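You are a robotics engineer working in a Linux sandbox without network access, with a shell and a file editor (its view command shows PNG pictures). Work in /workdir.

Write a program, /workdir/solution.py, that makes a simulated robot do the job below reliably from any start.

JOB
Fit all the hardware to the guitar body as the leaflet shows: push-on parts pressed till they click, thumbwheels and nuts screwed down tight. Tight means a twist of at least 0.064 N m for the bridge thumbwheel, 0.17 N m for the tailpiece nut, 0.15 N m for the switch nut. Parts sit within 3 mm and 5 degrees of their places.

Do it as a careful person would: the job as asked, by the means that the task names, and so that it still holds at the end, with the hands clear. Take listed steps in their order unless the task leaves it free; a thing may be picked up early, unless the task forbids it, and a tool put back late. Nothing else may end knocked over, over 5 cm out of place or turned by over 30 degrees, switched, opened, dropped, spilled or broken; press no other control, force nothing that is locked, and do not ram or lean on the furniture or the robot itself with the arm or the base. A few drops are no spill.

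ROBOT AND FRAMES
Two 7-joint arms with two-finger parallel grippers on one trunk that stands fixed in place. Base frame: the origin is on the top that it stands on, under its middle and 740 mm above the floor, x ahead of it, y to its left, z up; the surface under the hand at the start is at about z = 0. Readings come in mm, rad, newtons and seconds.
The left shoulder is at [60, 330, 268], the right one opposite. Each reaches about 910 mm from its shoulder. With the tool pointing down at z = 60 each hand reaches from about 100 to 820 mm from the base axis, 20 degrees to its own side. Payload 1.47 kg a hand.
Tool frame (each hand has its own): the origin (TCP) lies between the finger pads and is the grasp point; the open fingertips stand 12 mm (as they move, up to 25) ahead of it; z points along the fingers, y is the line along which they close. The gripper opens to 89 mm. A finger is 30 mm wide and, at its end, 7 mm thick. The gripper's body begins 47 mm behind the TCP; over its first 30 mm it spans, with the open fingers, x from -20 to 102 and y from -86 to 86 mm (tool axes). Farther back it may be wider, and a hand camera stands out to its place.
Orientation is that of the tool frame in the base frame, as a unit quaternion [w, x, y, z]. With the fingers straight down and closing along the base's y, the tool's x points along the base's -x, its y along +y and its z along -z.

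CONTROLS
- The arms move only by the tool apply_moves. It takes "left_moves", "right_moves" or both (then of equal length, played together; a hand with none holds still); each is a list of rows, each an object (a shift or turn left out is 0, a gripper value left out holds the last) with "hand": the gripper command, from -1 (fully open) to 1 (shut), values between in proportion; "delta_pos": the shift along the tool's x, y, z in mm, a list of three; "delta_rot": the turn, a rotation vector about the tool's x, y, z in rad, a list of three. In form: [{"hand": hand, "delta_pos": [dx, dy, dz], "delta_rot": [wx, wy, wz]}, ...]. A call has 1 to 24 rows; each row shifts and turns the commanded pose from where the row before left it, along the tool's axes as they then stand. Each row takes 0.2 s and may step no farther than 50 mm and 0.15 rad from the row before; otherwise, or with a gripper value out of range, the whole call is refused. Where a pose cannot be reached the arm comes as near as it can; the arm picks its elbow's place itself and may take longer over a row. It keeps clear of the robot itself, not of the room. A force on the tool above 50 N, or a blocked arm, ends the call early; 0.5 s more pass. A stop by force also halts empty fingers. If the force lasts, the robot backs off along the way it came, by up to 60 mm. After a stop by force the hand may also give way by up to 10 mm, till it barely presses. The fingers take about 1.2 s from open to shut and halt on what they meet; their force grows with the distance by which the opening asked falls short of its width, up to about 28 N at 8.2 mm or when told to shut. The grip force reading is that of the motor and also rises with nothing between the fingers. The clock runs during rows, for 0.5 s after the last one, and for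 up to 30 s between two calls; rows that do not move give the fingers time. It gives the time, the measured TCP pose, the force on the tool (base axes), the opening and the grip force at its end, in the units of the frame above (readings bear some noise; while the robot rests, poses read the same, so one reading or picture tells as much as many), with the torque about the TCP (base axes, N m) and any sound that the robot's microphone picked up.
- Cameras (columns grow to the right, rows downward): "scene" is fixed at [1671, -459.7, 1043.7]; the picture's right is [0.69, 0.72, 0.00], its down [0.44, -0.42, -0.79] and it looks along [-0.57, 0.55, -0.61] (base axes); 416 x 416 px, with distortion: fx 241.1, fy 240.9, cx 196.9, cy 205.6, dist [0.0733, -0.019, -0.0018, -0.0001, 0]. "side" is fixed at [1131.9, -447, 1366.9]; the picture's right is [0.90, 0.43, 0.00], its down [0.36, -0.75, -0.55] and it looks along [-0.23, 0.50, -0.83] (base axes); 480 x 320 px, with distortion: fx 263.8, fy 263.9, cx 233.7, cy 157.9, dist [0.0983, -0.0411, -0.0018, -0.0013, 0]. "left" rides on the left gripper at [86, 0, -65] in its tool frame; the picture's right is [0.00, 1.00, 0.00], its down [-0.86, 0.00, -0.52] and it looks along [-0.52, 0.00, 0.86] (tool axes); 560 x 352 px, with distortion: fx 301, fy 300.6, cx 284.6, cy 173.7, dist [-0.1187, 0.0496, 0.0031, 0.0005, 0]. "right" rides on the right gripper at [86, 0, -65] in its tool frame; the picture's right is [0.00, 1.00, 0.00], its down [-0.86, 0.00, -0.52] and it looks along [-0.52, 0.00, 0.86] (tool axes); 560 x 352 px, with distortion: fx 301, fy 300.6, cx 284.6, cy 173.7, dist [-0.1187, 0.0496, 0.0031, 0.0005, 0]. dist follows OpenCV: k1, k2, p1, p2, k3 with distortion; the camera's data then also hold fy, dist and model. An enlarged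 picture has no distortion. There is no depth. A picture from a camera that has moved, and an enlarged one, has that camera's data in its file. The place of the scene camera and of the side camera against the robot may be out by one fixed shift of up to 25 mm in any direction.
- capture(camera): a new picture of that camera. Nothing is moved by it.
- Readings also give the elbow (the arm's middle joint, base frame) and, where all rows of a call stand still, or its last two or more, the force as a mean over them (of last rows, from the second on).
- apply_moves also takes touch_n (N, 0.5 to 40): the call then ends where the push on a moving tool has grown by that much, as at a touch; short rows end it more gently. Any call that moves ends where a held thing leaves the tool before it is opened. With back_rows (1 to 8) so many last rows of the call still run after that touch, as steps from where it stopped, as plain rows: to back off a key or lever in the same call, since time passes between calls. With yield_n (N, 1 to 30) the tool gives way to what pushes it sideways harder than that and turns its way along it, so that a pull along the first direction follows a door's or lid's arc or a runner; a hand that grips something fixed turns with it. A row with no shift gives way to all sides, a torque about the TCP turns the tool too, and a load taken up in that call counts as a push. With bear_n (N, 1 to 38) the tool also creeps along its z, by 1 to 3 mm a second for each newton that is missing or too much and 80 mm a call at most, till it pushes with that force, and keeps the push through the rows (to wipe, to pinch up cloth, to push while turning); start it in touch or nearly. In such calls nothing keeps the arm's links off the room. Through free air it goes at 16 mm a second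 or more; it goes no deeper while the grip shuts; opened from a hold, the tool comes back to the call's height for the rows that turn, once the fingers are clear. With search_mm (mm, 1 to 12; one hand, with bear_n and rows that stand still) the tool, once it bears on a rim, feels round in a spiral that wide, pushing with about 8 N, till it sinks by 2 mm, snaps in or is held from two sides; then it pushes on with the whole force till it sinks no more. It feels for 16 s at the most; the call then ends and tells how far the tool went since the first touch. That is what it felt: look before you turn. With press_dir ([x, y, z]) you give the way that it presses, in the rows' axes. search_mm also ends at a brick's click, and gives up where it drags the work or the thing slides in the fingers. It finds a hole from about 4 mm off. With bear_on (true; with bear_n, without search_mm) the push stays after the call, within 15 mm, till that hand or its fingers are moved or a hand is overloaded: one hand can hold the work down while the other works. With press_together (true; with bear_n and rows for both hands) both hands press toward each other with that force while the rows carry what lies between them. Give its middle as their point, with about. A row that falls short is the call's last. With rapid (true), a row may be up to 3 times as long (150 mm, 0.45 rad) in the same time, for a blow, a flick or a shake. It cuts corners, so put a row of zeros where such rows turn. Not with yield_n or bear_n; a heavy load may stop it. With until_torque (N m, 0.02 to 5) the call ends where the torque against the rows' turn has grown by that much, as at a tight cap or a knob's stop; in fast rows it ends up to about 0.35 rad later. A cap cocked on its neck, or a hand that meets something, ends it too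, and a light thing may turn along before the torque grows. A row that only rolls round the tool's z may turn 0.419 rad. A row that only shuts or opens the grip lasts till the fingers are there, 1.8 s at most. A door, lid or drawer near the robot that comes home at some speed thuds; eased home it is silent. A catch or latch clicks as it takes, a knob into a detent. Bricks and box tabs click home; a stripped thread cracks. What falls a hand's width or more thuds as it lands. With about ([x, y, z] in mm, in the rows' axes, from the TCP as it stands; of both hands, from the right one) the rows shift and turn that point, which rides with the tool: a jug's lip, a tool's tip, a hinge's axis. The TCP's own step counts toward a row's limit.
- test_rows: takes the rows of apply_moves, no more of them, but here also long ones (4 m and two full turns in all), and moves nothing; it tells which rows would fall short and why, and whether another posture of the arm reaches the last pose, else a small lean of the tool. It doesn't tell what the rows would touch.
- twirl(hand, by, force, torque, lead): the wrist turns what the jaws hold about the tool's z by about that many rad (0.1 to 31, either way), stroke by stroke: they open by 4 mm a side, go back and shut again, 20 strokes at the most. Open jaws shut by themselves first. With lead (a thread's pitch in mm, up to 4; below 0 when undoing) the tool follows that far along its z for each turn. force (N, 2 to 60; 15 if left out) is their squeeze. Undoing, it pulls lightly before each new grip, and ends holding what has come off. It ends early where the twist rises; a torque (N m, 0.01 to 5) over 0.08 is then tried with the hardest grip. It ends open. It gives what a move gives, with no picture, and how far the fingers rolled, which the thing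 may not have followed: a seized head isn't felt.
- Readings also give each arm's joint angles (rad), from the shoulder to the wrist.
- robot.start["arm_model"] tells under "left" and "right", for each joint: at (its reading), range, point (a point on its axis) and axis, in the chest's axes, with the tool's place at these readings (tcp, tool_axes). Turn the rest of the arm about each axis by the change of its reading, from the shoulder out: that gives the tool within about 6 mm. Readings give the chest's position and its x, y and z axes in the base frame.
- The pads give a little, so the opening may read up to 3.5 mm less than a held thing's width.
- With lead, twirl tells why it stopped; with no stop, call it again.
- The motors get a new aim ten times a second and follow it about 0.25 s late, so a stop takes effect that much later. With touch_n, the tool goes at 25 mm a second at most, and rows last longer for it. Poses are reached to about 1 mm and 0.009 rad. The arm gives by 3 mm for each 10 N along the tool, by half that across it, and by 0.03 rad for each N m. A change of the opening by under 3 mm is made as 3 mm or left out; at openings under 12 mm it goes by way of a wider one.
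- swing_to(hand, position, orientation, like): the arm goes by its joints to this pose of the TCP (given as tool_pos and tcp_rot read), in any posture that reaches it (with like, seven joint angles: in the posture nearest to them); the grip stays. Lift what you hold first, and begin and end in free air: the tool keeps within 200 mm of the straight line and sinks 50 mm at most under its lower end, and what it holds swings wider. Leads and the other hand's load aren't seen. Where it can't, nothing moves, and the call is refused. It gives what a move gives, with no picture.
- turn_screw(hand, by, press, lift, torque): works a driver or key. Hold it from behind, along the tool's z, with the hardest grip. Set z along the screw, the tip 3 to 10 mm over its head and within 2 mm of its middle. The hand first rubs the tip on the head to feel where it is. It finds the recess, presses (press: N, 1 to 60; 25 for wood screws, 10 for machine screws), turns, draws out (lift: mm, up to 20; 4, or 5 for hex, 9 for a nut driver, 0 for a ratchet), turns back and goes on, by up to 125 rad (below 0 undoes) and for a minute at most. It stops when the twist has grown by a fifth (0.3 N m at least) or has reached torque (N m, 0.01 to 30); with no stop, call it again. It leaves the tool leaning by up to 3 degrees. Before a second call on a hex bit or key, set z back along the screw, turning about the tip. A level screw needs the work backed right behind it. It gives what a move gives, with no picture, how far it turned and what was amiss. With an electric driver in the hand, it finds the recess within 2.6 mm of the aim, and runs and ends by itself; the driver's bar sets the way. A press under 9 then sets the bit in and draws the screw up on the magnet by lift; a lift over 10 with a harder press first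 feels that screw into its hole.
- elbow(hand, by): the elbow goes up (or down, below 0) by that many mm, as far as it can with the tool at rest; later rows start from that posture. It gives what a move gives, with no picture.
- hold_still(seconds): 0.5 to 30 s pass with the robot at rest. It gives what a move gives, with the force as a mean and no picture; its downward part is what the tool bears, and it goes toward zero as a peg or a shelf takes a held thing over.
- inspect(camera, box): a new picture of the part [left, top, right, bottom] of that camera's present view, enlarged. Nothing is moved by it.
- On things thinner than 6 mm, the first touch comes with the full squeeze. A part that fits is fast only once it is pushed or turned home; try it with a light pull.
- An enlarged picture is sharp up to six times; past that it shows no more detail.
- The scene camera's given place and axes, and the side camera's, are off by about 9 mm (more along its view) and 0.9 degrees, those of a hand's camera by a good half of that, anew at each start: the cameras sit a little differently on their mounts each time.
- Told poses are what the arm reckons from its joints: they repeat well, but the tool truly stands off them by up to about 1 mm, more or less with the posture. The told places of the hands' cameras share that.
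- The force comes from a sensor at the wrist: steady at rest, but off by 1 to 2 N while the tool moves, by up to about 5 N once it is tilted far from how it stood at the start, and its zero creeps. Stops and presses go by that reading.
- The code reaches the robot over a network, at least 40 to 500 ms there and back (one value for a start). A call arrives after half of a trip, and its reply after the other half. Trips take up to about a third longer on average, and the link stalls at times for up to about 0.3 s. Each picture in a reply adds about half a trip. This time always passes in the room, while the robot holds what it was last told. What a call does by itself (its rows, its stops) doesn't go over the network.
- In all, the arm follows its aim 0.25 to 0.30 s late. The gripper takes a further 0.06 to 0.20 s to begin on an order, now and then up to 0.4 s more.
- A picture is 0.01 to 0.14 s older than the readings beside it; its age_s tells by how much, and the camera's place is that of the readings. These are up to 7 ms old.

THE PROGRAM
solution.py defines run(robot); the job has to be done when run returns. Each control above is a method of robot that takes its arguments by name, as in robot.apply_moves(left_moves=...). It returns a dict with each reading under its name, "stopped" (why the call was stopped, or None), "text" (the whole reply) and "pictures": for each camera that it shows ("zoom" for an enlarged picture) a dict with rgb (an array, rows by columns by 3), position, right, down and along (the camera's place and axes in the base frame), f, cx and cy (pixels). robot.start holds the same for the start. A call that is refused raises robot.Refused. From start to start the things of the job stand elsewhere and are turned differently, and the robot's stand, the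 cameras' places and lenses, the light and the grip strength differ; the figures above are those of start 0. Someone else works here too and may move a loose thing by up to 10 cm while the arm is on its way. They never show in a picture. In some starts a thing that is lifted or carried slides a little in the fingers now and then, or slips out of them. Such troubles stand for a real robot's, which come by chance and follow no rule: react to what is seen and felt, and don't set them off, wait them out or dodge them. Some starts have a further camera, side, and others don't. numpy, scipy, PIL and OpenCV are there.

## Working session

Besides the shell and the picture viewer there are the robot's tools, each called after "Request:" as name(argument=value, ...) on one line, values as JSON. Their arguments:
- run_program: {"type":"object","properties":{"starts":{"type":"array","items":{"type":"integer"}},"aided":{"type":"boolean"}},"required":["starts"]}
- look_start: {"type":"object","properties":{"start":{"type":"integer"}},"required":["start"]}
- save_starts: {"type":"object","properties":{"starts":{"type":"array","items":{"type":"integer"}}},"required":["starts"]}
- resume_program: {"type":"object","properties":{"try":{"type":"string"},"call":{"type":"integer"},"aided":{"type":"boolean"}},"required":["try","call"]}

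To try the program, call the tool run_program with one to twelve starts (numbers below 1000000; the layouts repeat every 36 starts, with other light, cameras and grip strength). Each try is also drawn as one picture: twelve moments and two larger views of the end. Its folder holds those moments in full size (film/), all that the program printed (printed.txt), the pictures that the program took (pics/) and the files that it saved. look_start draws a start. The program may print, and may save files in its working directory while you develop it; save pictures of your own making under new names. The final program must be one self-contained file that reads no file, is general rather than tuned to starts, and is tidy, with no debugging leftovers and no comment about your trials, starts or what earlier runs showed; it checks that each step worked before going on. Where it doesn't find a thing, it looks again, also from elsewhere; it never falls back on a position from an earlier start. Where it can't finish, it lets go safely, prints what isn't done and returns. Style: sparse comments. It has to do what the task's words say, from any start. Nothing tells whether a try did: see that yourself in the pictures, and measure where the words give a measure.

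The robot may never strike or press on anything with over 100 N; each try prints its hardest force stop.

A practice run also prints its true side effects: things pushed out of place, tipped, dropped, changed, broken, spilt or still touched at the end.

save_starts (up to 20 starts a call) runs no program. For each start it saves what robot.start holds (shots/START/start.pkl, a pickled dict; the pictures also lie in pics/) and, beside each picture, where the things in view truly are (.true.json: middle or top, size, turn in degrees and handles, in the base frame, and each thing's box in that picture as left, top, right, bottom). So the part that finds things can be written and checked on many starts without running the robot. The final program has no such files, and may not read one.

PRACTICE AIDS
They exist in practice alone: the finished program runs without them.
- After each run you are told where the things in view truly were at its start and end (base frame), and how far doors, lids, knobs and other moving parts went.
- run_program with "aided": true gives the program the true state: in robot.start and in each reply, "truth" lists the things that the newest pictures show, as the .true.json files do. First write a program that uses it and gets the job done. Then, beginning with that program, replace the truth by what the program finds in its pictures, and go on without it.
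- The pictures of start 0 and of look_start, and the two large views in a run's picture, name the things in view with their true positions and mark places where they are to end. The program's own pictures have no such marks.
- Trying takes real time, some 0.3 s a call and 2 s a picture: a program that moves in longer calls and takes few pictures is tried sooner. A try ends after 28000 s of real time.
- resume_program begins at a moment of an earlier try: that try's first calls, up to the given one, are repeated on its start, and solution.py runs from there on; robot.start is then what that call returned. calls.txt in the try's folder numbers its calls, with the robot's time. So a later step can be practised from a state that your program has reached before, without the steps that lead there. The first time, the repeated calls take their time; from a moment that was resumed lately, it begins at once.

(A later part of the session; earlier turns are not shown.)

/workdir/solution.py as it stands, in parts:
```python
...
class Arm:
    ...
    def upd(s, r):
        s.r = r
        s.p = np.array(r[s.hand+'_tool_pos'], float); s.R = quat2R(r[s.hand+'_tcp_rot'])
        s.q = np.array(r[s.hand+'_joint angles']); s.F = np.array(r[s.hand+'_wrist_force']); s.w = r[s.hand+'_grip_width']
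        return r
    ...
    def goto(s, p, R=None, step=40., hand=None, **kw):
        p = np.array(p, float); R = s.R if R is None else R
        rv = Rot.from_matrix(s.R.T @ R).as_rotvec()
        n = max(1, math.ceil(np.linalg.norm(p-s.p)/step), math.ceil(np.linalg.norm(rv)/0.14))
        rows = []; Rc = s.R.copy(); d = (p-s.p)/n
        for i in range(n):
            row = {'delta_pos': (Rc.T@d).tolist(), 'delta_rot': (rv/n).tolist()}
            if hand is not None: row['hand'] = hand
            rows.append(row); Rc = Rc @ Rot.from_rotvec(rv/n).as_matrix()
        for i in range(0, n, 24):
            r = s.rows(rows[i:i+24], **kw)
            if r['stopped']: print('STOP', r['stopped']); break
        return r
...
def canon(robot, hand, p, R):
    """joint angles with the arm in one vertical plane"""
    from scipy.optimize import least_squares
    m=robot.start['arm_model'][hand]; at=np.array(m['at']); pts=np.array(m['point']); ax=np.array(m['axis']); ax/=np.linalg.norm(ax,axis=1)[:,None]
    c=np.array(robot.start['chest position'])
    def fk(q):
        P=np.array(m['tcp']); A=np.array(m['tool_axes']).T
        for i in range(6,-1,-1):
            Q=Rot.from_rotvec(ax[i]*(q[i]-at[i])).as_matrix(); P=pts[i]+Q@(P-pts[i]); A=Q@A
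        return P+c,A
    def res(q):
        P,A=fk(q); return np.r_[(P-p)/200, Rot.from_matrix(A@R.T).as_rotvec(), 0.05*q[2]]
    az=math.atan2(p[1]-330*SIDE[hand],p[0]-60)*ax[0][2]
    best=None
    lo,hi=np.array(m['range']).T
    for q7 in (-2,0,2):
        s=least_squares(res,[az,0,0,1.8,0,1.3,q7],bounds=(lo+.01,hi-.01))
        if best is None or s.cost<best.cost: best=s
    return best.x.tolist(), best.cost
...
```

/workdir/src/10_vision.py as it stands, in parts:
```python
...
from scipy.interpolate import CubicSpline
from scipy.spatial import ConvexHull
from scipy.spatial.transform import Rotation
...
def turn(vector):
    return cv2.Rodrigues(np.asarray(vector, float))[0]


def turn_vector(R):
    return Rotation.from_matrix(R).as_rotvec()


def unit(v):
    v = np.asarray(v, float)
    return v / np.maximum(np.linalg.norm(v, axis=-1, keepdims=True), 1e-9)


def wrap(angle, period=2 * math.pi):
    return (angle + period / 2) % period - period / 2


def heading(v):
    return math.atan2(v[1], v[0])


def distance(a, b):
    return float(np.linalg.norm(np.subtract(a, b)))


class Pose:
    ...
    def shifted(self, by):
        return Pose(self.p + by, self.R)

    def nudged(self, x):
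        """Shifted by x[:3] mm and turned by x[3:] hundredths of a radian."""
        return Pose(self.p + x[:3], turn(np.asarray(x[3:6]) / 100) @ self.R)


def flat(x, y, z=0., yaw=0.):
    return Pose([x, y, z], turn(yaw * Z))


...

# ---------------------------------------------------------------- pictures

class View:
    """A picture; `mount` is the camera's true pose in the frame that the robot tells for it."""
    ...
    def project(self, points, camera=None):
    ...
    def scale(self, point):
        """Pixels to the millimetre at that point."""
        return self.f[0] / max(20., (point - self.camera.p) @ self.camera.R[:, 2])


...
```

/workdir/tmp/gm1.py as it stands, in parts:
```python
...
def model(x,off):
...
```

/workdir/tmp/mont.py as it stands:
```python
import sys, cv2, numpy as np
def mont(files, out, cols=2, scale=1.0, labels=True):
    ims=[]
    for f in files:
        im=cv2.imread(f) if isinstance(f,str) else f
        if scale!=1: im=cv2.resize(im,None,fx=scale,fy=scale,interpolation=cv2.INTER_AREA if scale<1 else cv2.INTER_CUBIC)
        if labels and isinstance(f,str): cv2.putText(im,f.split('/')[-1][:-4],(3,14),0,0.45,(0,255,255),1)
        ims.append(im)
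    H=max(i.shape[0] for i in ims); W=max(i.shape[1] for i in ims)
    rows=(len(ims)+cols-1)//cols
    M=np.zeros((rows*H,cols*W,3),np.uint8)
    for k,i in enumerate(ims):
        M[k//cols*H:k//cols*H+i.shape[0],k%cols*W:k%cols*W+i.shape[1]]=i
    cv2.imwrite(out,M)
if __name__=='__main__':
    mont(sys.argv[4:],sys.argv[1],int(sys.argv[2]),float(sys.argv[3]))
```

```bash
cd /workdir && python3 -c "
import pickle,numpy as np,json
for s in range(0,36,4):
    d=pickle.load(open(f'shots/{s}/start.pkl','rb'))
    T=json.load(open(f'shots/{s}/pics/000_scene.true.json'))['things']
    print(s,d['chest position'],d['arm_model']['left']['point'][0],d['left_tool_pos'],d['right_tool_pos'],T[0]['centre'],T[0]['foot_top_z'],list(d['pictures']))
"
cat > src/20_hand.py <<'EOF'


# ---------------------------------------------------------------- hands

DOWN = np.diag([-1., 1., -1.])
CAMERA = Pose([86, 0, -65], np.array([[0, 1, 0], [-.8565, 0, -.5162], [-.5162, 0, .8565]]).T)
REACH = 700
CRUISE = 165


class Trouble(Exception):
    pass


def down(yaw, pitch=0.):
    """Fingers down, the camera on the side opposite to `yaw`; `pitch` raises the camera."""
    return turn(yaw * Z) @ turn(pitch * Y) @ DOWN


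def tip_depth(width):
    """How far the fingertips stand ahead of the TCP at this opening."""
    return float(np.interp(width, [0, 12, 24, 35, 45, 56, 67, 78, 89],
                           [24, 24.6, 24.7, 24.2, 23.3, 21.6, 19.1, 16, 12]))


def finger(side, width):
    """The slim end and the thick stem of one finger, in the tool's frame."""
    y, z = width / 2, tip_depth(width)
    end = [[x * (15.3 - cut), side * (y + t), z - back] for x in (1, -1) for t in (0, 7)
           for cut, back in ((3, 0), (0, 3), (0, 45))]
    stem = [[x * 16, side * (y + t), z - back] for x in (1, -1) for t, back in ((0, 7), (7, 7), (13, 14), (0, 70), (18, 70))]
    return np.array(end), np.array(stem)


class Hand:
    def __init__(self, robot, name):
        self.robot, self.name = robot, name
        self.side = 1 if name == 'left' else -1
        self.model = {k: np.array(v) for k, v in robot.start['arm_model'][name].items()}
        self.chest = Pose(robot.start['chest position'], np.array(robot.start['chest axes']).T)
        self.shoulder = self.chest(self.model['point'][0])
        self.mount = Pose()
        self.heard = ''
        self.read(robot.start)

    def read(self, reply):
        w, x, y, z = reply[self.name + '_tcp_rot']
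        self.pose = Pose(reply[self.name + '_tool_pos'], Rotation.from_quat([x, y, z, w]).as_matrix())
        self.force = np.array(reply[self.name + '_wrist_force'])
        self.joints = np.array(reply[self.name + '_joint angles'])
        self.width = reply[self.name + '_grip_width']
        self.reply = reply
        return reply['stopped']

    def azimuth(self, point):
        return heading(np.subtract(point, self.shoulder))

    def roll(self, pose):
        """The wrist's angle from the middle of its range, for a tool that points roughly down."""
        return wrap(heading(pose.R[:, 0] + np.cross(Z, pose.R[:, 1])) - self.azimuth(pose.p))

    def reaches(self, point):
        return distance(point[:2], self.shoulder[:2]) < REACH

    def posture(self, pose):
        """Joint angles that reach the pose with the elbow up, and by how many mm they miss it."""
        m = self.model

        def error(q):
            tool = Pose(m['tcp'], m['tool_axes'].T)
            for i in reversed(range(7)):
                R = turn(unit(m['axis'][i]) * (q[i] - m['at'][i]))
                tool = Pose(m['point'][i] - R @ m['point'][i], R) @ tool
            tool = self.chest @ tool
            return np.r_[tool.p - pose.p, 200 * turn_vector(tool.R @ pose.R.T), 3 * q[2], q[4]]

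        low, high = m['range'].T + [[0.1], [-0.1]]
        best = min((least_squares(error, [-self.azimuth(pose.p), 0, 0, 1.8, 0, 1.3, q], bounds=(low, high), max_nfev=40)
                    for q in (-2, 0, 2)), key=lambda s: s.cost)
        return best.x.tolist(), np.linalg.norm(best.fun[:6])

    def rows(self, rows, **options):
        return self.read(self.robot.apply_moves(**{self.name + '_moves': rows}, **options))

    def go(self, *poses, step=40., **options):
        """Straight through the poses; returns why it stopped short, if it did."""
        rows, last = [], self.pose
        for pose in poses:
            spin = turn_vector(last.R.T @ pose.R)
            n = max(1, math.ceil(distance(pose.p, last.p) / step), math.ceil(np.linalg.norm(spin) / 0.145))
            for i in range(n):
                shift = (pose.p - last.p) @ last.R @ turn(spin * i / n) / n
                rows.append({'delta_pos': shift.tolist(), 'delta_rot': (spin / n).tolist()})
            last = pose
        for i in range(0, len(rows), 24):
            stopped = self.rows(rows[i:i + 24], **options)
            if stopped:
                return stopped

    def rise(self, by, **options):
        return self.go(self.pose.shifted(by * Z), **options)

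    def travel(self, goal):
        """Up, across and down, turning the way that the wrist's range allows."""
        start = self.pose
        a, b = self.roll(start), self.roll(goal)
        short = distance(start.p[:2], goal.p[:2]) < 60 and abs(a - b) < 0.5
        height = max(start.p[2], goal.p[2], 0 if short else CRUISE)
        path = [Pose([*start.p[:2], height], start.R), Pose([*goal.p[:2], height], goal.R), goal]
        if abs(a - b) > 2:
            middle = (path[0].p + path[1].p) / 2
            path.insert(1, Pose(middle, down(self.azimuth(middle) + math.pi + (a + b) / 2)))
        self.go(*(pose for before, pose in zip([start] + path, path) if apart(before, pose) > 0.5), goal)
        if apart(self.pose, goal) > 4:
            self.swing(Pose([*goal.p[:2], max(height, CRUISE + 50)], goal.R))
            self.go(goal)
            if apart(self.pose, goal) > 4:
                raise Trouble(f'the {self.name} hand cannot get to {goal.p.round()}')

    def swing(self, goal):
        if self.pose.p[2] < CRUISE:
            self.rise(CRUISE + 50 - self.pose.p[2])
        x, y, z, w = Rotation.from_matrix(goal.R).as_quat().tolist()
        self.read(self.robot.swing_to(hand=self.name, position=goal.p.tolist(), orientation=[w, x, y, z],
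                                      like=self.posture(goal)[0]))

    def open_to(self, width):
        self.rows([{'hand': float(np.clip(1 - width / 44.5, -1, 1))}])

    def shut(self):
        self.rows([{'hand': 1.}])

    def covers(self):
        return [(self.pose, np.unique(ConvexHull(np.concatenate(finger(side, self.width))).equations, axis=0), 2.)
                for side in (1, -1)]

    def look(self):
        return View(self.robot.capture(camera=self.name)['pictures'][self.name], self.mount, self.covers())

    def zoom(self, points, margin=6.):
        """An enlarged picture of the points, with that many mm of room around them."""
        lens = View(self.robot.start['pictures'][self.name])
        lens.camera = self.pose @ CAMERA @ self.mount
        points = np.reshape(points, (-1, 3))
        uv = lens.project(points)
        low, high = uv.min(0), uv.max(0)
        half = (high - low) / 2 + margin * lens.scale(points.mean(0))
        half = np.clip((half / lens.size).max(), 1 / 12, 0.49) * lens.size
        centre = np.clip((low + high) / 2, half, lens.size - half)
        box = np.r_[centre - half, centre + half].round().astype(int).tolist()
        return View(self.robot.inspect(camera=self.name, box=box)['pictures']['zoom'], self.mount, self.covers())

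    def facing(self, point, R, away):
        """The tool's pose that has the point in the middle of the picture, that far away."""
        return Pose(point - R @ CAMERA([0, 0, away]), R)


def apart(a, b):
    return distance(a.p, b.p) + 100 * np.linalg.norm(turn_vector(a.R.T @ b.R))
EOF
sed -i 's/^from scipy.spatial import ConvexHull/from scipy.optimize import least_squares\nfrom scipy.spatial import ConvexHull/' src/10_vision.py
cat > dev/spy.py <<'EOF'


# ---- dev logging
import pickle, re
np.set_printoptions(precision=2, suppress=True, linewidth=200)
LOG = []
TAG = ['']
class Spy:
    def __init__(s, robot, verbose=True):
        s.robot, s.start, s.Refused, s.n, s.last, s.verbose = robot, robot.start, robot.Refused, 0, robot.start, verbose
    def __getattr__(s, name):
        f = getattr(s.robot, name)
        def call(**kw):
            r = f(**kw); s.n += 1
            if name in ('capture', 'inspect'):
                h = kw['camera']; p = dict(r['pictures'][h if name == 'capture' else 'zoom'])
                p['rgb'] = cv2.imencode('.jpg', p['rgb'], [1, 95])[1]
                p.update(n=s.n, hand=h, tag=TAG[0], truth=r.get('truth'), **{k: s.last.get(h + '_' + k) for k in ('tool_pos', 'tcp_rot', 'grip_width', 'joint angles')})
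                LOG.append(p)
            elif name != 'test_rows':
                s.last = r
                h = kw.get('hand') or ('left' if 'left_moves' in kw else 'right')
                opts = {k: v for k, v in kw.items() if not k.endswith('_moves') and k not in ('like', 'orientation', 'hand')}
                extra = [l for l in r['text'].split('\n') if l.strip() and not re.match(r'(time|left_|right_|chest|left joints|right joints)', l)]
                if s.verbose: print(f"  #{s.n} t={r['time']:.0f} {name} {h[0]} {opts or ''} p={r[h+'_tool_pos']} F={r[h+'_wrist_force']} Mz={r[h+'_moment'][2]} w={r[h+'_grip_width']} g={r[h+'_grasp_force']} {'STOP:'+r['stopped'] if r['stopped'] else ''} {extra or ''}")
            return r
        return call
def dump(): pickle.dump(LOG, open('log.pkl', 'wb'))
FIX = {'left': np.array([-2.24, 0.67, 11.92, -0.62, 0.05, -0.77]), 'right': np.array([-1.9, -0.52, 2.24, 0.95, 0.47, 0.07])}
EOF
cat > dev/e1.py <<'EOF'
def run(robot):
    robot = Spy(robot)
    L, R = Hand(robot, 'left'), Hand(robot, 'right')
    for h in (L, R):
        h.mount = Pose().nudged(FIX[h.name]); h.swing(Pose([380, 430*h.side, 260], down(math.pi + .3*h.side)))
    G = flat(539, -35, 0, math.radians(92.66)) @ flat(0, 1.2)
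    P = np.array([534, 379, 0.]); Rm = down(math.pi + 1.57)
    L.open_to(40)
    L.travel(Pose(P + 60*Z, Rm)); L.zoom(P + 12*Z, 30)
    L.go(Pose(P + 40*Z, Rm))
    L.go(Pose(P + 25*Z, Rm), step=1., touch_n=3)
    L.zoom(P + 12*Z, 30)
    L.go(Pose(P + 34.5*Z, Rm)); L.shut(); L.zoom(P + 12*Z, 30)
    L.rise(30); L.zoom(L.pose([0,0,22]), 25)
    S = G([-76, 37, 0]); Rm = down(L.azimuth(S) + math.pi)
    L.travel(Pose(S + (63+26+15)*Z, Rm)); L.zoom([L.pose([0,0,22]), S+45*Z], 20); L.look()
    L.go(Pose(S + (63+26+3)*Z, Rm)); L.zoom([L.pose([0,0,22]), S+45*Z], 20)
    L.go(Pose(S + (43+26)*Z, Rm), step=1.5, touch_n=3); L.zoom([L.pose([0,0,22]), S+45*Z], 20)
    L.rows([{}]*4, bear_n=6, search_mm=4); L.zoom([L.pose([0,0,22]), S+45*Z], 20)
    for k in range(3):
        L.read(robot.twirl(hand='left', by=10, force=15, torque=0.09, lead=1.0)); L.zoom([L.pose([0,0,22]), S+45*Z], 20)
    L.rise(40); L.zoom([S+50*Z], 30)
    print(L.reply['text'])
    dump()
EOF
cat > mk.sh <<'EOF'
#!/bin/bash
# mk.sh [dev files]: solution.py = src + dev files
cd /workdir; cat src/*.py "$@" > solution.py; python3 -m py_compile solution.py
EOF
chmod +x mk.sh; ./mk.sh dev/spy.py dev/e1.py
```

```text
0 [-0.0, 0.0, 267.9] [60.0, 330.0, 0.0] [393.8, 242.8, 286.8] [452.0, -98.4, 269.5] [539.0, -35.0, 35.0] [0.0, 70.0] ['scene', 'right', 'left', 'side']
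4 [-0.1, 0.0, 268.0] [60.0, 330.0, 0.0] [392.4, 394.2, 296.9] [387.4, -58.9, 314.3] [519.0, 33.0, 35.0] [0.0, 70.0] ['scene', 'right', 'left', 'side']
8 [-0.1, -0.0, 267.9] [60.0, 330.0, 0.0] [321.9, 633.1, 339.1] [383.8, -78.3, 285.8] [524.0, -67.0, 35.0] [0.0, 70.0] ['scene', 'right', 'left', 'side']
12 [0.1, 0.2, 267.9] [60.0, 330.0, 0.0] [434.2, 303.4, 269.9] [457.0, -73.5, 256.0] [508.0, 21.0, 35.0] [0.0, 70.0] ['scene', 'right', 'left', 'side']
16 [0.0, 0.0, 268.1] [60.0, 330.0, 0.0] [388.3, 251.6, 338.7] [462.2, -24.5, 337.1] [518.0, -30.0, 35.0] [0.0, 70.0] ['scene', 'right', 'left', 'side']
20 [0.1, 0.2, 268.1] [60.0, 330.0, 0.0] [442.4, 417.5, 284.5] [462.9, -15.8, 349.6] [517.0, 31.0, 35.0] [0.0, 70.0] ['scene', 'right', 'left', 'side']
24 [-0.0, -0.2, 268.1] [60.0, 330.0, 0.0] [353.7, 166.7, 360.8] [447.3, -119.0, 284.7] [525.0, -64.0, 35.0] [0.0, 70.0] ['scene', 'right', 'left', 'side']
28 [0.1, -0.0, 268.0] [60.0, 330.0, 0.0] [398.6, 233.4, 279.8] [439.1, -145.8, 256.0] [534.0, -69.0, 35.0] [0.0, 70.0] ['scene', 'right', 'left', 'side']
32 [0.1, -0.1, 267.9] [60.0, 330.0, 0.0] [368.8, 279.9, 319.8] [387.2, -58.4, 332.5] [525.0, 21.0, 35.0] [0.0, 70.0] ['scene', 'right', 'left', 'side']
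```

Request:
run_program(starts=[0], aided=true)

```text
start 0: the program ran to its end; ended at 127 s after 30 calls; force stops 0; side effects: none; picture: runs/010_start0/film.png
truly, at the start (base frame, mm): guitar body middle [539.0, -35.0, 35.0], turned 93.0 degrees; saddle bridge middle [337.0, 301.0, 7.0], turned -180.0 degrees; tailpiece middle [438.0, 377.0, 15.0], turned 90.0 degrees; switch washer middle [520.0, 255.0, 19.0], turned 90.0 degrees; black pickup middle [659.0, -312.0, 22.0], turned -19.0 degrees; pickup ring middle [512.0, -319.0, 12.0], turned 87.0 degrees; cream pickup middle [613.0, -411.0, 22.0], turned 82.0 degrees; pickup ring middle [498.0, -441.0, 12.0], turned -167.0 degrees; bridge thumbwheel middle [520.0, 315.0, 12.0], turned 90.0 degrees; tailpiece nut middle [420.0, 266.0, 16.0], turned 131.0 degrees; bridge thumbwheel middle [534.0, 379.0, 12.0], turned 34.0 degrees; tailpiece nut middle [463.0, 264.0, 16.0], turned -104.0 degrees; volume knob middle [583.0, 264.0, 17.0], turned -42.0 degrees; volume knob middle [398.0, 461.0, 9.0], turned 62.0 degrees; tone knob middle [616.0, 346.0, 17.0], turned -65.0 degrees; tone knob middle [609.0, 474.0, 9.0], turned -96.0 degrees
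truly, at the end (base frame, mm): guitar body middle [539.0, -35.0, 35.0], turned 93.0 degrees; saddle bridge middle [337.0, 301.0, 7.0], turned -180.0 degrees; tailpiece middle [438.0, 377.0, 15.0], turned 90.0 degrees; switch washer middle [520.0, 255.0, 19.0], turned 90.0 degrees; black pickup middle [659.0, -312.0, 22.0], turned -19.0 degrees; pickup ring middle [512.0, -319.0, 12.0], turned 87.0 degrees; cream pickup middle [613.0, -411.0, 22.0], turned 82.0 degrees; pickup ring middle [498.0, -441.0, 12.0], turned -167.0 degrees; bridge thumbwheel middle [504.0, -112.0, 47.0], turned -96.0 degrees; pickguard middle [417.0, -359.0, 20.0], turned 90.0 degrees; pickup board middle [520.0, -365.0, 9.0], turned 90.0 degrees; guitar leaflet middle [208.0, 11.0, 133.0], turned 83.0 degrees; fittings board middle [520.0, 315.0, 12.0], turned 90.0 degrees
: 3} p=[505.0, -113.0, 72.4] F=[0.4, -0.2, -0.1] Mz=0.01 w=22.9 g=27.7 STOP:stopped in row 15 (left hand): the force on the tool changed by as much as was asked; the commanded pose now lies on the row's line, as far along as the tool got ["stopped in row 15 (left hand): the force on the tool changed by as much as was asked; the commanded pose now lies on the row's line, as far along as the tool got"]
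  #21 t=37 apply_moves l {'bear_n': 6, 'search_mm': 4} p=[505.3, -113.3, 72.2] F=[-0.6, 0.4, 0.3] Mz=-0.02 w=22.9 g=27.9 STOP:stopped in row 4 (left hand): it sank and bears again, or is held from two sides; the commanded pose is now the measured one ['the left tool went since the first touch: [0.3, -0.3, -0.2]', 'stopped in row 4 (left hand): it sank and bears again, or is held from two sides; the commanded pose is now the measured one']
  #23 t=76 twirl l {'by': 10, 'force': 15, 'torque': 0.09, 'lead': 1.0} p=[504.4, -112.5, 71.2] F=[-0.1, 0.1, -0.3] Mz=-0.01 w=34.3 g=0.1  ['fingers rolled: 10.001', 'strokes: 5']
  #25 t=114 twirl l {'by': 10, 'force': 15, 'torque': 0.09, 'lead': 1.0} p=[503.9, -112.7, 70.3] F=[0.0, 0.0, -0.5] Mz=0.0 w=34.3 g=0.1 STOP:the twist at the wrist rose to the torque asked for ['fingers rolled: 8.046', 'strokes: 5', 'stopped: the twist at the wrist rose to the torque asked for']
  #27 t=126 twirl l {'by': 10, 'force': 15, 'torque': 0.09, 'lead': 1.0} p=[504.1, -112.6, 70.1] F=[-0.2, 0.0, -0.3] Mz=-0.01 w=34.3 g=0.0 STOP:the twist at the wrist rose to the torque asked for ['fingers rolled: 0.035', 'strokes: 2', 'stopped: the twist at the wrist rose to the torque asked for']
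  #29 t=127 apply_moves l  p=[504.3, -111.9, 109.8] F=[-0.3, 0.6, 0.0] Mz=0.0 w=34.3 g=0.0  
time: 126.7
left_tool_pos: [504.3, -111.9, 109.8]
left_tcp_rot: [-0.005, -0.086, 0.996, 0.002]
left_wrist_force: [-0.3, 0.6, 0.0]
left_moment: [-0.08, -0.04, 0.0]
left_grip_width: 34.3
left_grasp_force: 0.0
left_joint angles: [0.309, 0.766, 0.661, 1.442, -0.489, 1.112, -1.913]
left_elbow: [272.2, 229.1, 449.8]
right_tool_pos: [380.0, -430.1, 260.0]
right_tcp_rot: [-0.002, 0.989, -0.149, -0.001]
right_wrist_force: [-0.1, 0.3, 0.2]
right_moment: [-0.06, 0.0, 0.01]
right_grip_width: 88.9
right_grasp_force: 0.0
right_joint angles: [-0.298, -0.478, -0.005, 2.402, 0.0, 1.22, -0.005]
right_elbow: [-25.0, -303.9, 552.0]
left joints allow a turn about the tool's z of: [1.222, -5.411]
chest position: [-0.0, 0.0, 267.9]
chest axes: [[1.0, 0.0, 0.0], [0.0, 1.0, 0.0], [0.0, 0.0, 1.0]]
```

```bash
cd /workdir && head -16 runs/010_start0/printed.txt | cut -c1-330; python3 tmp/mont.py tmp/a.png 4 0.7 runs/010_start0/pics/0[0-9][1-9]_zoom.png runs/010_start0/pics/0[1-9]0_zoom.png runs/010_start0/pics/01*_left.png
```

```text
  #1 t=4 swing_to l {'position': [380.0, 430.0, 260.0]} p=[379.9, 430.2, 260.1] F=[0.2, 0.1, 0.0] Mz=0.0 w=88.9 g=0.0  
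  #2 t=7 swing_to r {'position': [380.0, -430.0, 260.0]} p=[380.0, -430.0, 260.2] F=[-0.4, 0.4, 0.1] Mz=0.01 w=88.9 g=0.1  
  #3 t=9 apply_moves l  p=[379.9, 430.3, 260.2] F=[0.3, 0.0, 0.1] Mz=0.0 w=40.5 g=0.0  
  #4 t=13 apply_moves l  p=[533.7, 377.7, 59.5] F=[0.1, -0.3, -0.4] Mz=0.0 w=40.5 g=0.0  
  #6 t=14 apply_moves l  p=[534.5, 379.4, 40.2] F=[-0.3, 0.2, 0.1] Mz=0.0 w=40.5 g=0.0  
  #7 t=17 apply_moves l {'touch_n': 3} p=[534.3, 379.1, 32.4] F=[-0.1, -0.1, 0.1] Mz=0.0 w=40.5 g=0.0 STOP:stopped in row 11 (left hand): the force on the tool changed by as much as was asked; the commanded pose now lies on the row's line, as far along as the tool got ["stopped in row 11 (left hand): the force on the tool change
  #9 t=18 apply_moves l  p=[533.6, 380.2, 34.4] F=[-0.2, -0.1, -0.1] Mz=-0.01 w=40.5 g=0.1  
  #10 t=19 apply_moves l  p=[533.8, 380.0, 34.3] F=[-0.3, 0.1, -0.1] Mz=-0.01 w=22.9 g=28.7  
  #12 t=20 apply_moves l  p=[533.9, 379.8, 64.9] F=[0.1, -0.1, 0.0] Mz=0.0 w=22.9 g=27.8  
  #14 t=26 apply_moves l  p=[503.5, -113.0, 101.0] F=[0.0, 0.2, -0.6] Mz=0.0 w=22.9 g=27.7  
  #17 t=27 apply_moves l  p=[504.7, -112.8, 92.5] F=[-0.2, 0.1, -0.4] Mz=0.0 w=22.9 g=28.7  
  #19 t=30 apply_moves l {'touch_n': 3} p=[505.0, -113.0, 72.4] F=[0.4, -0.2, -0.1] Mz=0.01 w=22.9 g=27.7 STOP:stopped in row 15 (left hand): the force on the tool changed by as much as was asked; the commanded pose now lies on the row's line, as far along as the tool got ["stopped in row 15 (left hand): the force on the tool ch
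  #21 t=37 apply_moves l {'bear_n': 6, 'search_mm': 4} p=[505.3, -113.3, 72.2] F=[-0.6, 0.4, 0.3] Mz=-0.02 w=22.9 g=27.9 STOP:stopped in row 4 (left hand): it sank and bears again, or is held from two sides; the commanded pose is now the measured one ['the left tool went since the first touch: [0.3, -0.3, -0.2]', 'stopped in row
  #23 t=76 twirl l {'by': 10, 'force': 15, 'torque': 0.09, 'lead': 1.0} p=[504.4, -112.5, 71.2] F=[-0.1, 0.1, -0.3] Mz=-0.01 w=34.3 g=0.1  ['fingers rolled: 10.001', 'strokes: 5']
  #25 t=114 twirl l {'by': 10, 'force': 15, 'torque': 0.09, 'lead': 1.0} p=[503.9, -112.7, 70.3] F=[0.0, 0.0, -0.5] Mz=0.0 w=34.3 g=0.1 STOP:the twist at the wrist rose to the torque asked for ['fingers rolled: 8.046', 'strokes: 5', 'stopped: the twist at the wrist rose to the torque asked for']
  #27 t=126 twirl l {'by': 10, 'force': 15, 'torque': 0.09, 'lead': 1.0} p=[504.1, -112.6, 70.1] F=[-0.2, 0.0, -0.3] Mz=-0.01 w=34.3 g=0.0 STOP:the twist at the wrist rose to the torque asked for ['fingers rolled: 0.035', 'strokes: 2', 'stopped: the twist at the wrist rose to the torque asked for'][ WARN:0@0.105] global loadsave.cpp:275 findDecoder imread_('runs/010_start0/pics/01*_left.png'): can't open/read file: check file path/integrity
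Traceback (most recent call last):
  File "/workdir/tmp/mont.py", line 16, in <module>
    mont(sys.argv[4:],sys.argv[1],int(sys.argv[2]),float(sys.argv[3]))
    ~~~~^^^^^^^^^^^^^^^^^^^^^^^^^^^^^^^^^^^^^^^^^^^^^^^^^^^^^^^^^^^^^^
  File "/workdir/tmp/mont.py", line 6, in mont
    if scale!=1: im=cv2.resize(im,None,fx=scale,fy=scale,interpolation=cv2.INTER_AREA if scale<1 else cv2.INTER_CUBIC)
                    ~~~~~~~~~~^^^^^^^^^^^^^^^^^^^^^^^^^^^^^^^^^^^^^^^^^^^^^^^^^^^^^^^^^^^^^^^^^^^^^^^^^^^^^^^^^^^^^^^^
cv2.error: OpenCV(4.12.0) /io/opencv/modules/imgproc/src/resize.cpp:4208: error: (-215:Assertion failed) !ssize.empty() in function 'resize'
```

View /workdir/tmp/a.png

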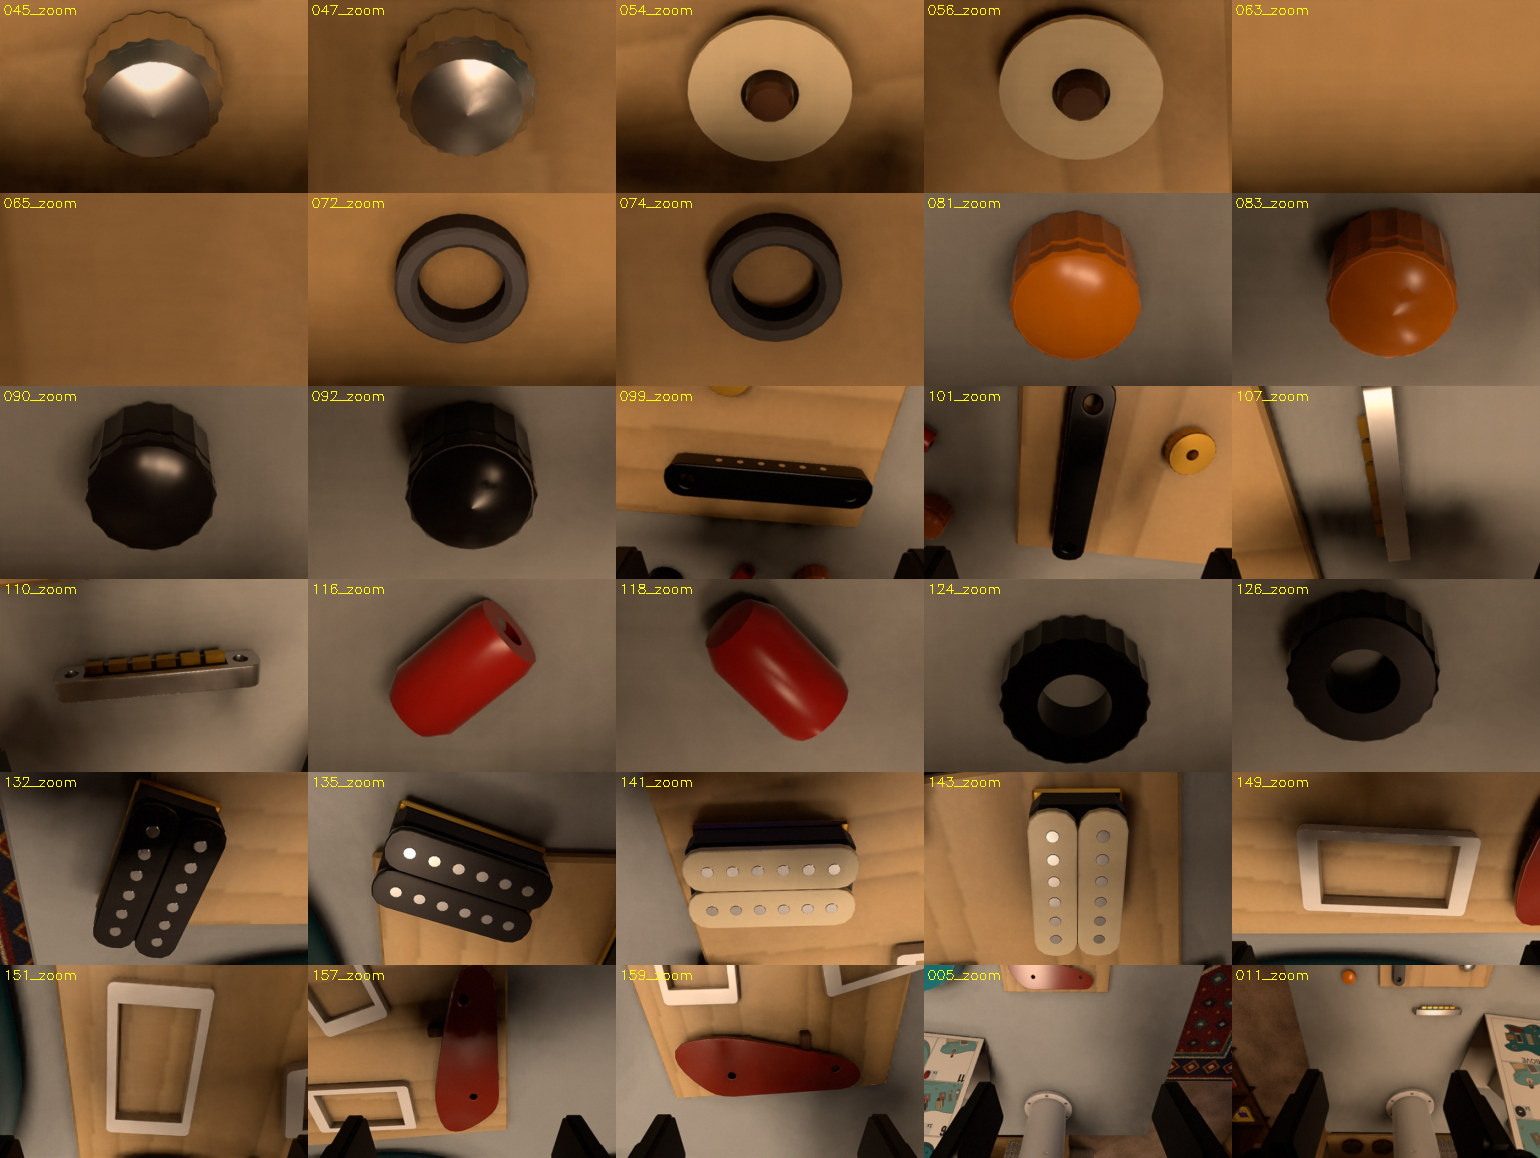

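```bash
cd /workdir && cat > show.py <<'EOF'
#!/usr/bin/env python3
# show.py RUN cols scale [numbers | a-b] : montage of a run's pictures to tmp/a.png
import sys, glob, os, re
sys.path.insert(0,'/workdir/tmp')
from mont import mont
run=glob.glob(f'/workdir/runs/{int(sys.argv[1]):03d}_*')[0]
fs={int(os.path.basename(f).split('_')[0]):f for f in glob.glob(run+'/pics/*.png')}
sel=[]
for a in sys.argv[4:] or ['1-99999']:
    lo,hi=(map(int,a.split('-')) if '-' in a else (int(a),int(a)))
    sel+=[fs[n] for n in sorted(fs) if lo<=n<=hi]
os.remove('/workdir/tmp/a.png') if os.path.exists('/workdir/tmp/a.png') else None
mont(sel[:40],'/workdir/tmp/a.png',int(sys.argv[2]),float(sys.argv[3])); print(len(sel))
EOF
chmod +x show.py; ./show.py 10 4 0.6
```

```text
13
```

View /workdir/tmp/a.png

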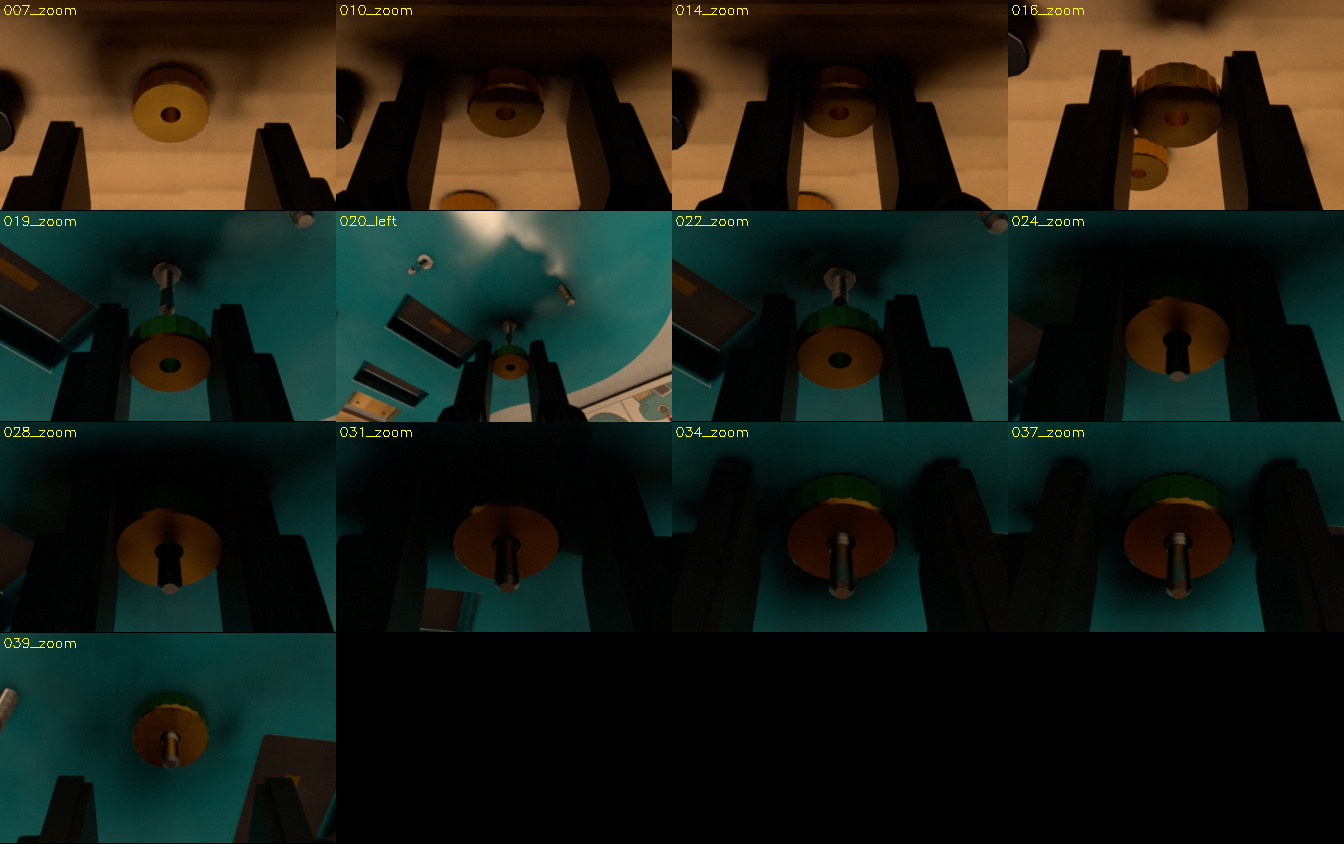

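```bash
cd /workdir && python3 - <<'EOF'
import re
s=open('dev/spy.py').read()
s=s.replace("""(time|left_|right_|chest|left joints|right joints)""","""(time|left_|right_|chest|left joints|right joints|stopped)""").replace("""'STOP:'+r['stopped'] if""","""'STOP:'+re.sub(r'stopped in |[(].*?hand[)]: |; the commanded.*', '', r['stopped']).replace('the force on the tool changed by as much as was asked','touch') if""")
open('dev/spy.py','w').write(s)
EOF
cat > dev/e2.py <<'EOF'
def run(robot):
    robot = Spy(robot)
    L, R = Hand(robot, 'left'), Hand(robot, 'right')
    def park(h): h.travel(Pose([380, 450*h.side, 220], down(math.pi + .3*h.side)))
    for h in (L, R):
        h.mount = Pose().nudged(FIX[h.name]); h.swing(Pose([380, 430*h.side, 260], down(math.pi + .3*h.side)))
    G = flat(539, -35, 0, math.radians(92.66)) @ flat(0, 1.2)
    def best(h, P, yaw):
        return min((Pose(P, down(yaw + k*math.pi)) for k in (0, 1)), key=lambda p: abs(h.roll(p)))
    def pick(h, P, yaw, w, up, extra=14):
        T = best(h, np.array(P) + (up + tip_depth(w) + .6)*Z, yaw)
        h.open_to(w + extra); h.travel(T.shifted(45*Z)); h.zoom(P, 40); h.go(T.shifted(20*Z)); h.go(T, step=4, touch_n=5); h.shut(); h.rise(45)
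        return up + tip_depth(w) + .6
    def relay(d, w, yaw=math.pi-.5):
        P = G([-10, 80, 42]); T = best(L, P + d*Z, yaw)
        L.travel(T.shifted(25*Z)); L.go(T.shifted(6*Z)); L.go(T.shifted(-2*Z), step=1.5, touch_n=3); L.open_to(w+10); L.rise(50); park(L)
        return P
    def insert(h, S, yaw, d, top, low, **kw):
        T = best(h, S + d*Z, h.azimuth(S) + math.pi if yaw is None else yaw)
        h.travel(T.shifted((top+25)*Z)); h.zoom([h.pose([0,0,d]), S+top*Z], 30); h.go(T.shifted((top+12)*Z)); h.go(T.shifted((top+3)*Z))
        h.go(T.shifted((low-3)*Z), step=1.5, touch_n=4); print('bottom at', h.pose.p[2]-d)
    def press(h, d, forces=(10, 20, 30, 38)):
        for f in forces:
            h.rows([{}]*4, bear_n=f); print('bottom at', h.pose.p[2]-d)
    def leave(h, w, S, m=40):
        h.open_to(w+6); h.rise(45); h.zoom(S+50*Z, m)
    def screw(h, d, tq):
        h.rows([{}]*3, bear_n=4)
        for k in range(4):
            if h.read(robot.twirl(hand=h.name, by=25, force=20, torque=tq, lead=1.0)): break
        print('bottom at', h.pose.p[2]-d)
    gy = math.radians(92.66)
    print('== wheel'); d = pick(L, [534, 379, 8], math.pi/2, 23, 1.5); S = G([-76, 37, 0]); insert(L, S, None, d, 63, 43); screw(L, d, .09); L.rise(45); L.zoom(S+50*Z, 30)
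    print('== tail'); d = pick(L, [438, 377, 8], 0, 19, 3); P = relay(d, 19, math.pi/2); d = pick(R, P, math.pi/2, 19, 3); S = G([-124, 0, 0]); insert(R, S, gy+math.pi/2, d, 65, 42); press(R, d, (10, 20)); leave(R, 19, S, 70); park(R)
    print('== nut'); d = pick(L, [420, 266, 8], math.pi/2+1.57, 23, 1.5); P = relay(d, 23); d = pick(R, P, 0, 23, 1.5); S = G([-124, -41, 0]); insert(R, S, None, d, 65, 55); screw(R, d, .22); R.rise(45); R.zoom(S+60*Z, 30)
    print('== pickup'); d = pick(R, [613, -411, 8], math.radians(82+90), 38, 17.5); S = G([-26, 0, 0]); insert(R, S, gy+math.pi/2, d, 42, 26); press(R, d); leave(R, 38, S, 70)
    print('== ring'); d = pick(R, [512, -319, 8], math.radians(87+90), 50, 1.5); insert(R, S, gy+math.pi/2, d, 54, 42); press(R, d); leave(R, 50, S, 70); park(R)
    print('== washer'); d = pick(L, [520, 255, 18], math.pi/2, 35, -3.5); S = G([128, 90, 0]); insert(L, S, None, d, 70, 46); leave(L, 35, S)
    print('== snut'); d = pick(L, [505, 470, 0], math.pi, 24, 1.5); insert(L, S, None, d, 70, 44); screw(L, d, .2); L.rise(45); L.zoom(S+55*Z, 30)
    print('== knob'); d = pick(L, [398, 461, 0], math.pi/2, 23, 3); P = relay(d, 23); d = pick(R, P, 0, 23, 3); S = G([-100, -87, 0]); insert(R, S, None, d, 56, 44); press(R, d); leave(R, 23, S)
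    dump()
EOF
./mk.sh dev/spy.py dev/e2.py
```

```text
(no output)
```

Request:
run_program(starts=[0], aided=true)

```text
start 0: the program ran to its end; ended at 661 s after 189 calls; force stops 0; side effects: none; picture: runs/011_start0/film.png
truly, at the start (base frame, mm): guitar body middle [539.0, -35.0, 35.0], turned 93.0 degrees; saddle bridge middle [337.0, 301.0, 7.0], turned -180.0 degrees; tailpiece middle [438.0, 377.0, 15.0], turned 90.0 degrees; switch washer middle [520.0, 255.0, 19.0], turned 90.0 degrees; black pickup middle [659.0, -312.0, 22.0], turned -19.0 degrees; pickup ring middle [512.0, -319.0, 12.0], turned 87.0 degrees; cream pickup middle [613.0, -411.0, 22.0], turned 82.0 degrees; pickup ring middle [498.0, -441.0, 12.0], turned -167.0 degrees; bridge thumbwheel middle [520.0, 315.0, 12.0], turned 90.0 degrees; tailpiece nut middle [420.0, 266.0, 16.0], turned 131.0 degrees; bridge thumbwheel middle [534.0, 379.0, 12.0], turned 34.0 degrees; tailpiece nut middle [463.0, 264.0, 16.0], turned -104.0 degrees; volume knob middle [583.0, 264.0, 17.0], turned -42.0 degrees; volume knob middle [398.0, 461.0, 9.0], turned 62.0 degrees; tone knob middle [616.0, 346.0, 17.0], turned -65.0 degrees; tone knob middle [609.0, 474.0, 9.0], turned -96.0 degrees
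truly, at the end (base frame, mm): guitar body middle [538.0, -35.0, 35.0], turned 93.0 degrees; saddle bridge middle [337.0, 301.0, 7.0], turned -180.0 degrees; tailpiece middle [544.0, -159.0, 49.0], turned -87.0 degrees; switch washer middle [440.0, 90.0, 43.0], turned 146.0 degrees; black pickup middle [659.0, -312.0, 22.0], turned -19.0 degrees; pickup ring middle [565.0, -343.0, 12.0], turned 86.0 degrees; cream pickup middle [538.0, -60.0, 40.0], turned 93.0 degrees; pickup ring middle [498.0, -441.0, 12.0], turned -167.0 degrees; bridge thumbwheel middle [520.0, 315.0, 12.0], turned 90.0 degrees; tailpiece nut middle [584.0, -156.0, 63.0], turned 119.0 degrees; bridge thumbwheel middle [504.0, -112.0, 47.0], turned -90.0 degrees; tailpiece nut middle [463.0, 264.0, 16.0], turned -104.0 degrees; volume knob middle [583.0, 264.0, 17.0], turned -42.0 degrees; volume knob middle [629.0, -130.0, 56.0], turned -18.0 degrees; tone knob middle [616.0, 346.0, 17.0], turned -65.0 degrees; tone knob middle [609.0, 474.0, 9.0], turned -96.0 degrees
8, 460.2, 28.1] F=[-0.4, 0.4, 0.0] Mz=0.0 w=22.9 g=27.5  
  #164 t=620 apply_moves l  p=[398.3, 460.0, 74.2] F=[-0.3, 0.0, -0.2] Mz=0.0 w=22.9 g=28.1  
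  #165 t=625 apply_moves l  p=[456.0, -48.8, 94.2] F=[-0.1, 0.5, -0.2] Mz=0.0 w=22.4 g=27.9  
  #166 t=626 apply_moves l  p=[459.5, -48.3, 76.1] F=[0.0, 0.6, -0.2] Mz=0.0 w=22.4 g=27.6  
  #167 t=628 apply_moves l {'touch_n': 3} p=[458.4, -49.7, 69.4] F=[-0.5, 0.5, 0.3] Mz=0.01 w=22.4 g=28.2 STOP:row 6 touch 
  #168 t=629 apply_moves l  p=[458.4, -49.7, 69.4] F=[0.1, 0.6, -0.1] Mz=0.01 w=32.3 g=0.0  
  #169 t=630 apply_moves l  p=[457.8, -49.3, 119.5] F=[-0.2, 0.2, -0.4] Mz=0.0 w=32.3 g=0.1  
  #170 t=635 apply_moves l  p=[378.9, 449.9, 221.0] F=[-0.3, 0.6, 0.2] Mz=0.0 w=32.3 g=0.1  
  #171 t=636 apply_moves r  p=[379.2, -449.3, 218.4] F=[0.1, 0.2, 0.2] Mz=0.02 w=37.2 g=0.1  
  #172 t=640 apply_moves r  p=[458.0, -48.9, 114.3] F=[0.3, 0.3, 0.0] Mz=0.02 w=37.2 g=0.0  
  #174 t=640 apply_moves r  p=[457.7, -49.1, 90.3] F=[0.1, 0.7, 0.2] Mz=0.03 w=37.2 g=0.0  
  #175 t=642 apply_moves r {'touch_n': 5} p=[459.6, -47.9, 71.5] F=[0.3, 0.3, 0.3] Mz=0.01 w=37.2 g=0.1  
  #176 t=644 apply_moves r  p=[459.2, -48.1, 71.6] F=[0.2, 0.3, 0.6] Mz=0.01 w=22.9 g=27.6  
  #177 t=645 apply_moves r  p=[458.8, -48.2, 116.3] F=[0.2, 0.5, -0.5] Mz=0.02 w=22.9 g=8.2  
  #178 t=647 apply_moves r  p=[629.3, -131.0, 109.5] F=[-0.1, -0.1, 0.1] Mz=0.03 w=22.9 g=27.8  
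  #180 t=648 apply_moves r  p=[629.8, -131.2, 96.1] F=[0.1, 0.3, -0.3] Mz=0.03 w=22.9 g=27.7  
  #181 t=649 apply_moves r  p=[628.7, -130.6, 88.1] F=[0.5, 0.2, -0.1] Mz=0.03 w=22.9 g=28.2  
  #182 t=652 apply_moves r {'touch_n': 4} p=[628.9, -130.2, 78.0] F=[0.6, 0.8, -0.3] Mz=0.03 w=22.9 g=28.2 STOP:row 10 touch 
bottom at 49.70833333333333
  #183 t=653 apply_moves r {'bear_n': 10} p=[629.8, -129.9, 75.9] F=[-3.1, 0.4, 10.5] Mz=0.03 w=22.9 g=27.6  
bottom at 47.608333333333334
  #184 t=655 apply_moves r {'bear_n': 20} p=[629.9, -129.7, 75.7] F=[-8.5, -1.1, 20.2] Mz=0.03 w=22.9 g=27.8  
bottom at 47.40833333333333
  #185 t=656 apply_moves r {'bear_n': 30} p=[632.4, -128.8, 68.0] F=[-5.6, 0.1, 21.8] Mz=0.01 w=22.9 g=27.8  
bottom at 39.70833333333333
  #186 t=658 apply_moves r {'bear_n': 38} p=[632.8, -128.8, 67.4] F=[-14.8, -2.9, 37.9] Mz=0.02 w=22.9 g=28.1  
bottom at 39.108333333333334
  #187 t=660 apply_moves r  p=[632.5, -129.1, 67.5] F=[0.3, 0.1, 0.0] Mz=0.03 w=28.4 g=0.2  
  #188 t=661 apply_moves r  p=[628.5, -131.5, 85.1] F=[0.1, 0.5, -0.4] Mz=0.02 w=28.4 g=0.1
```

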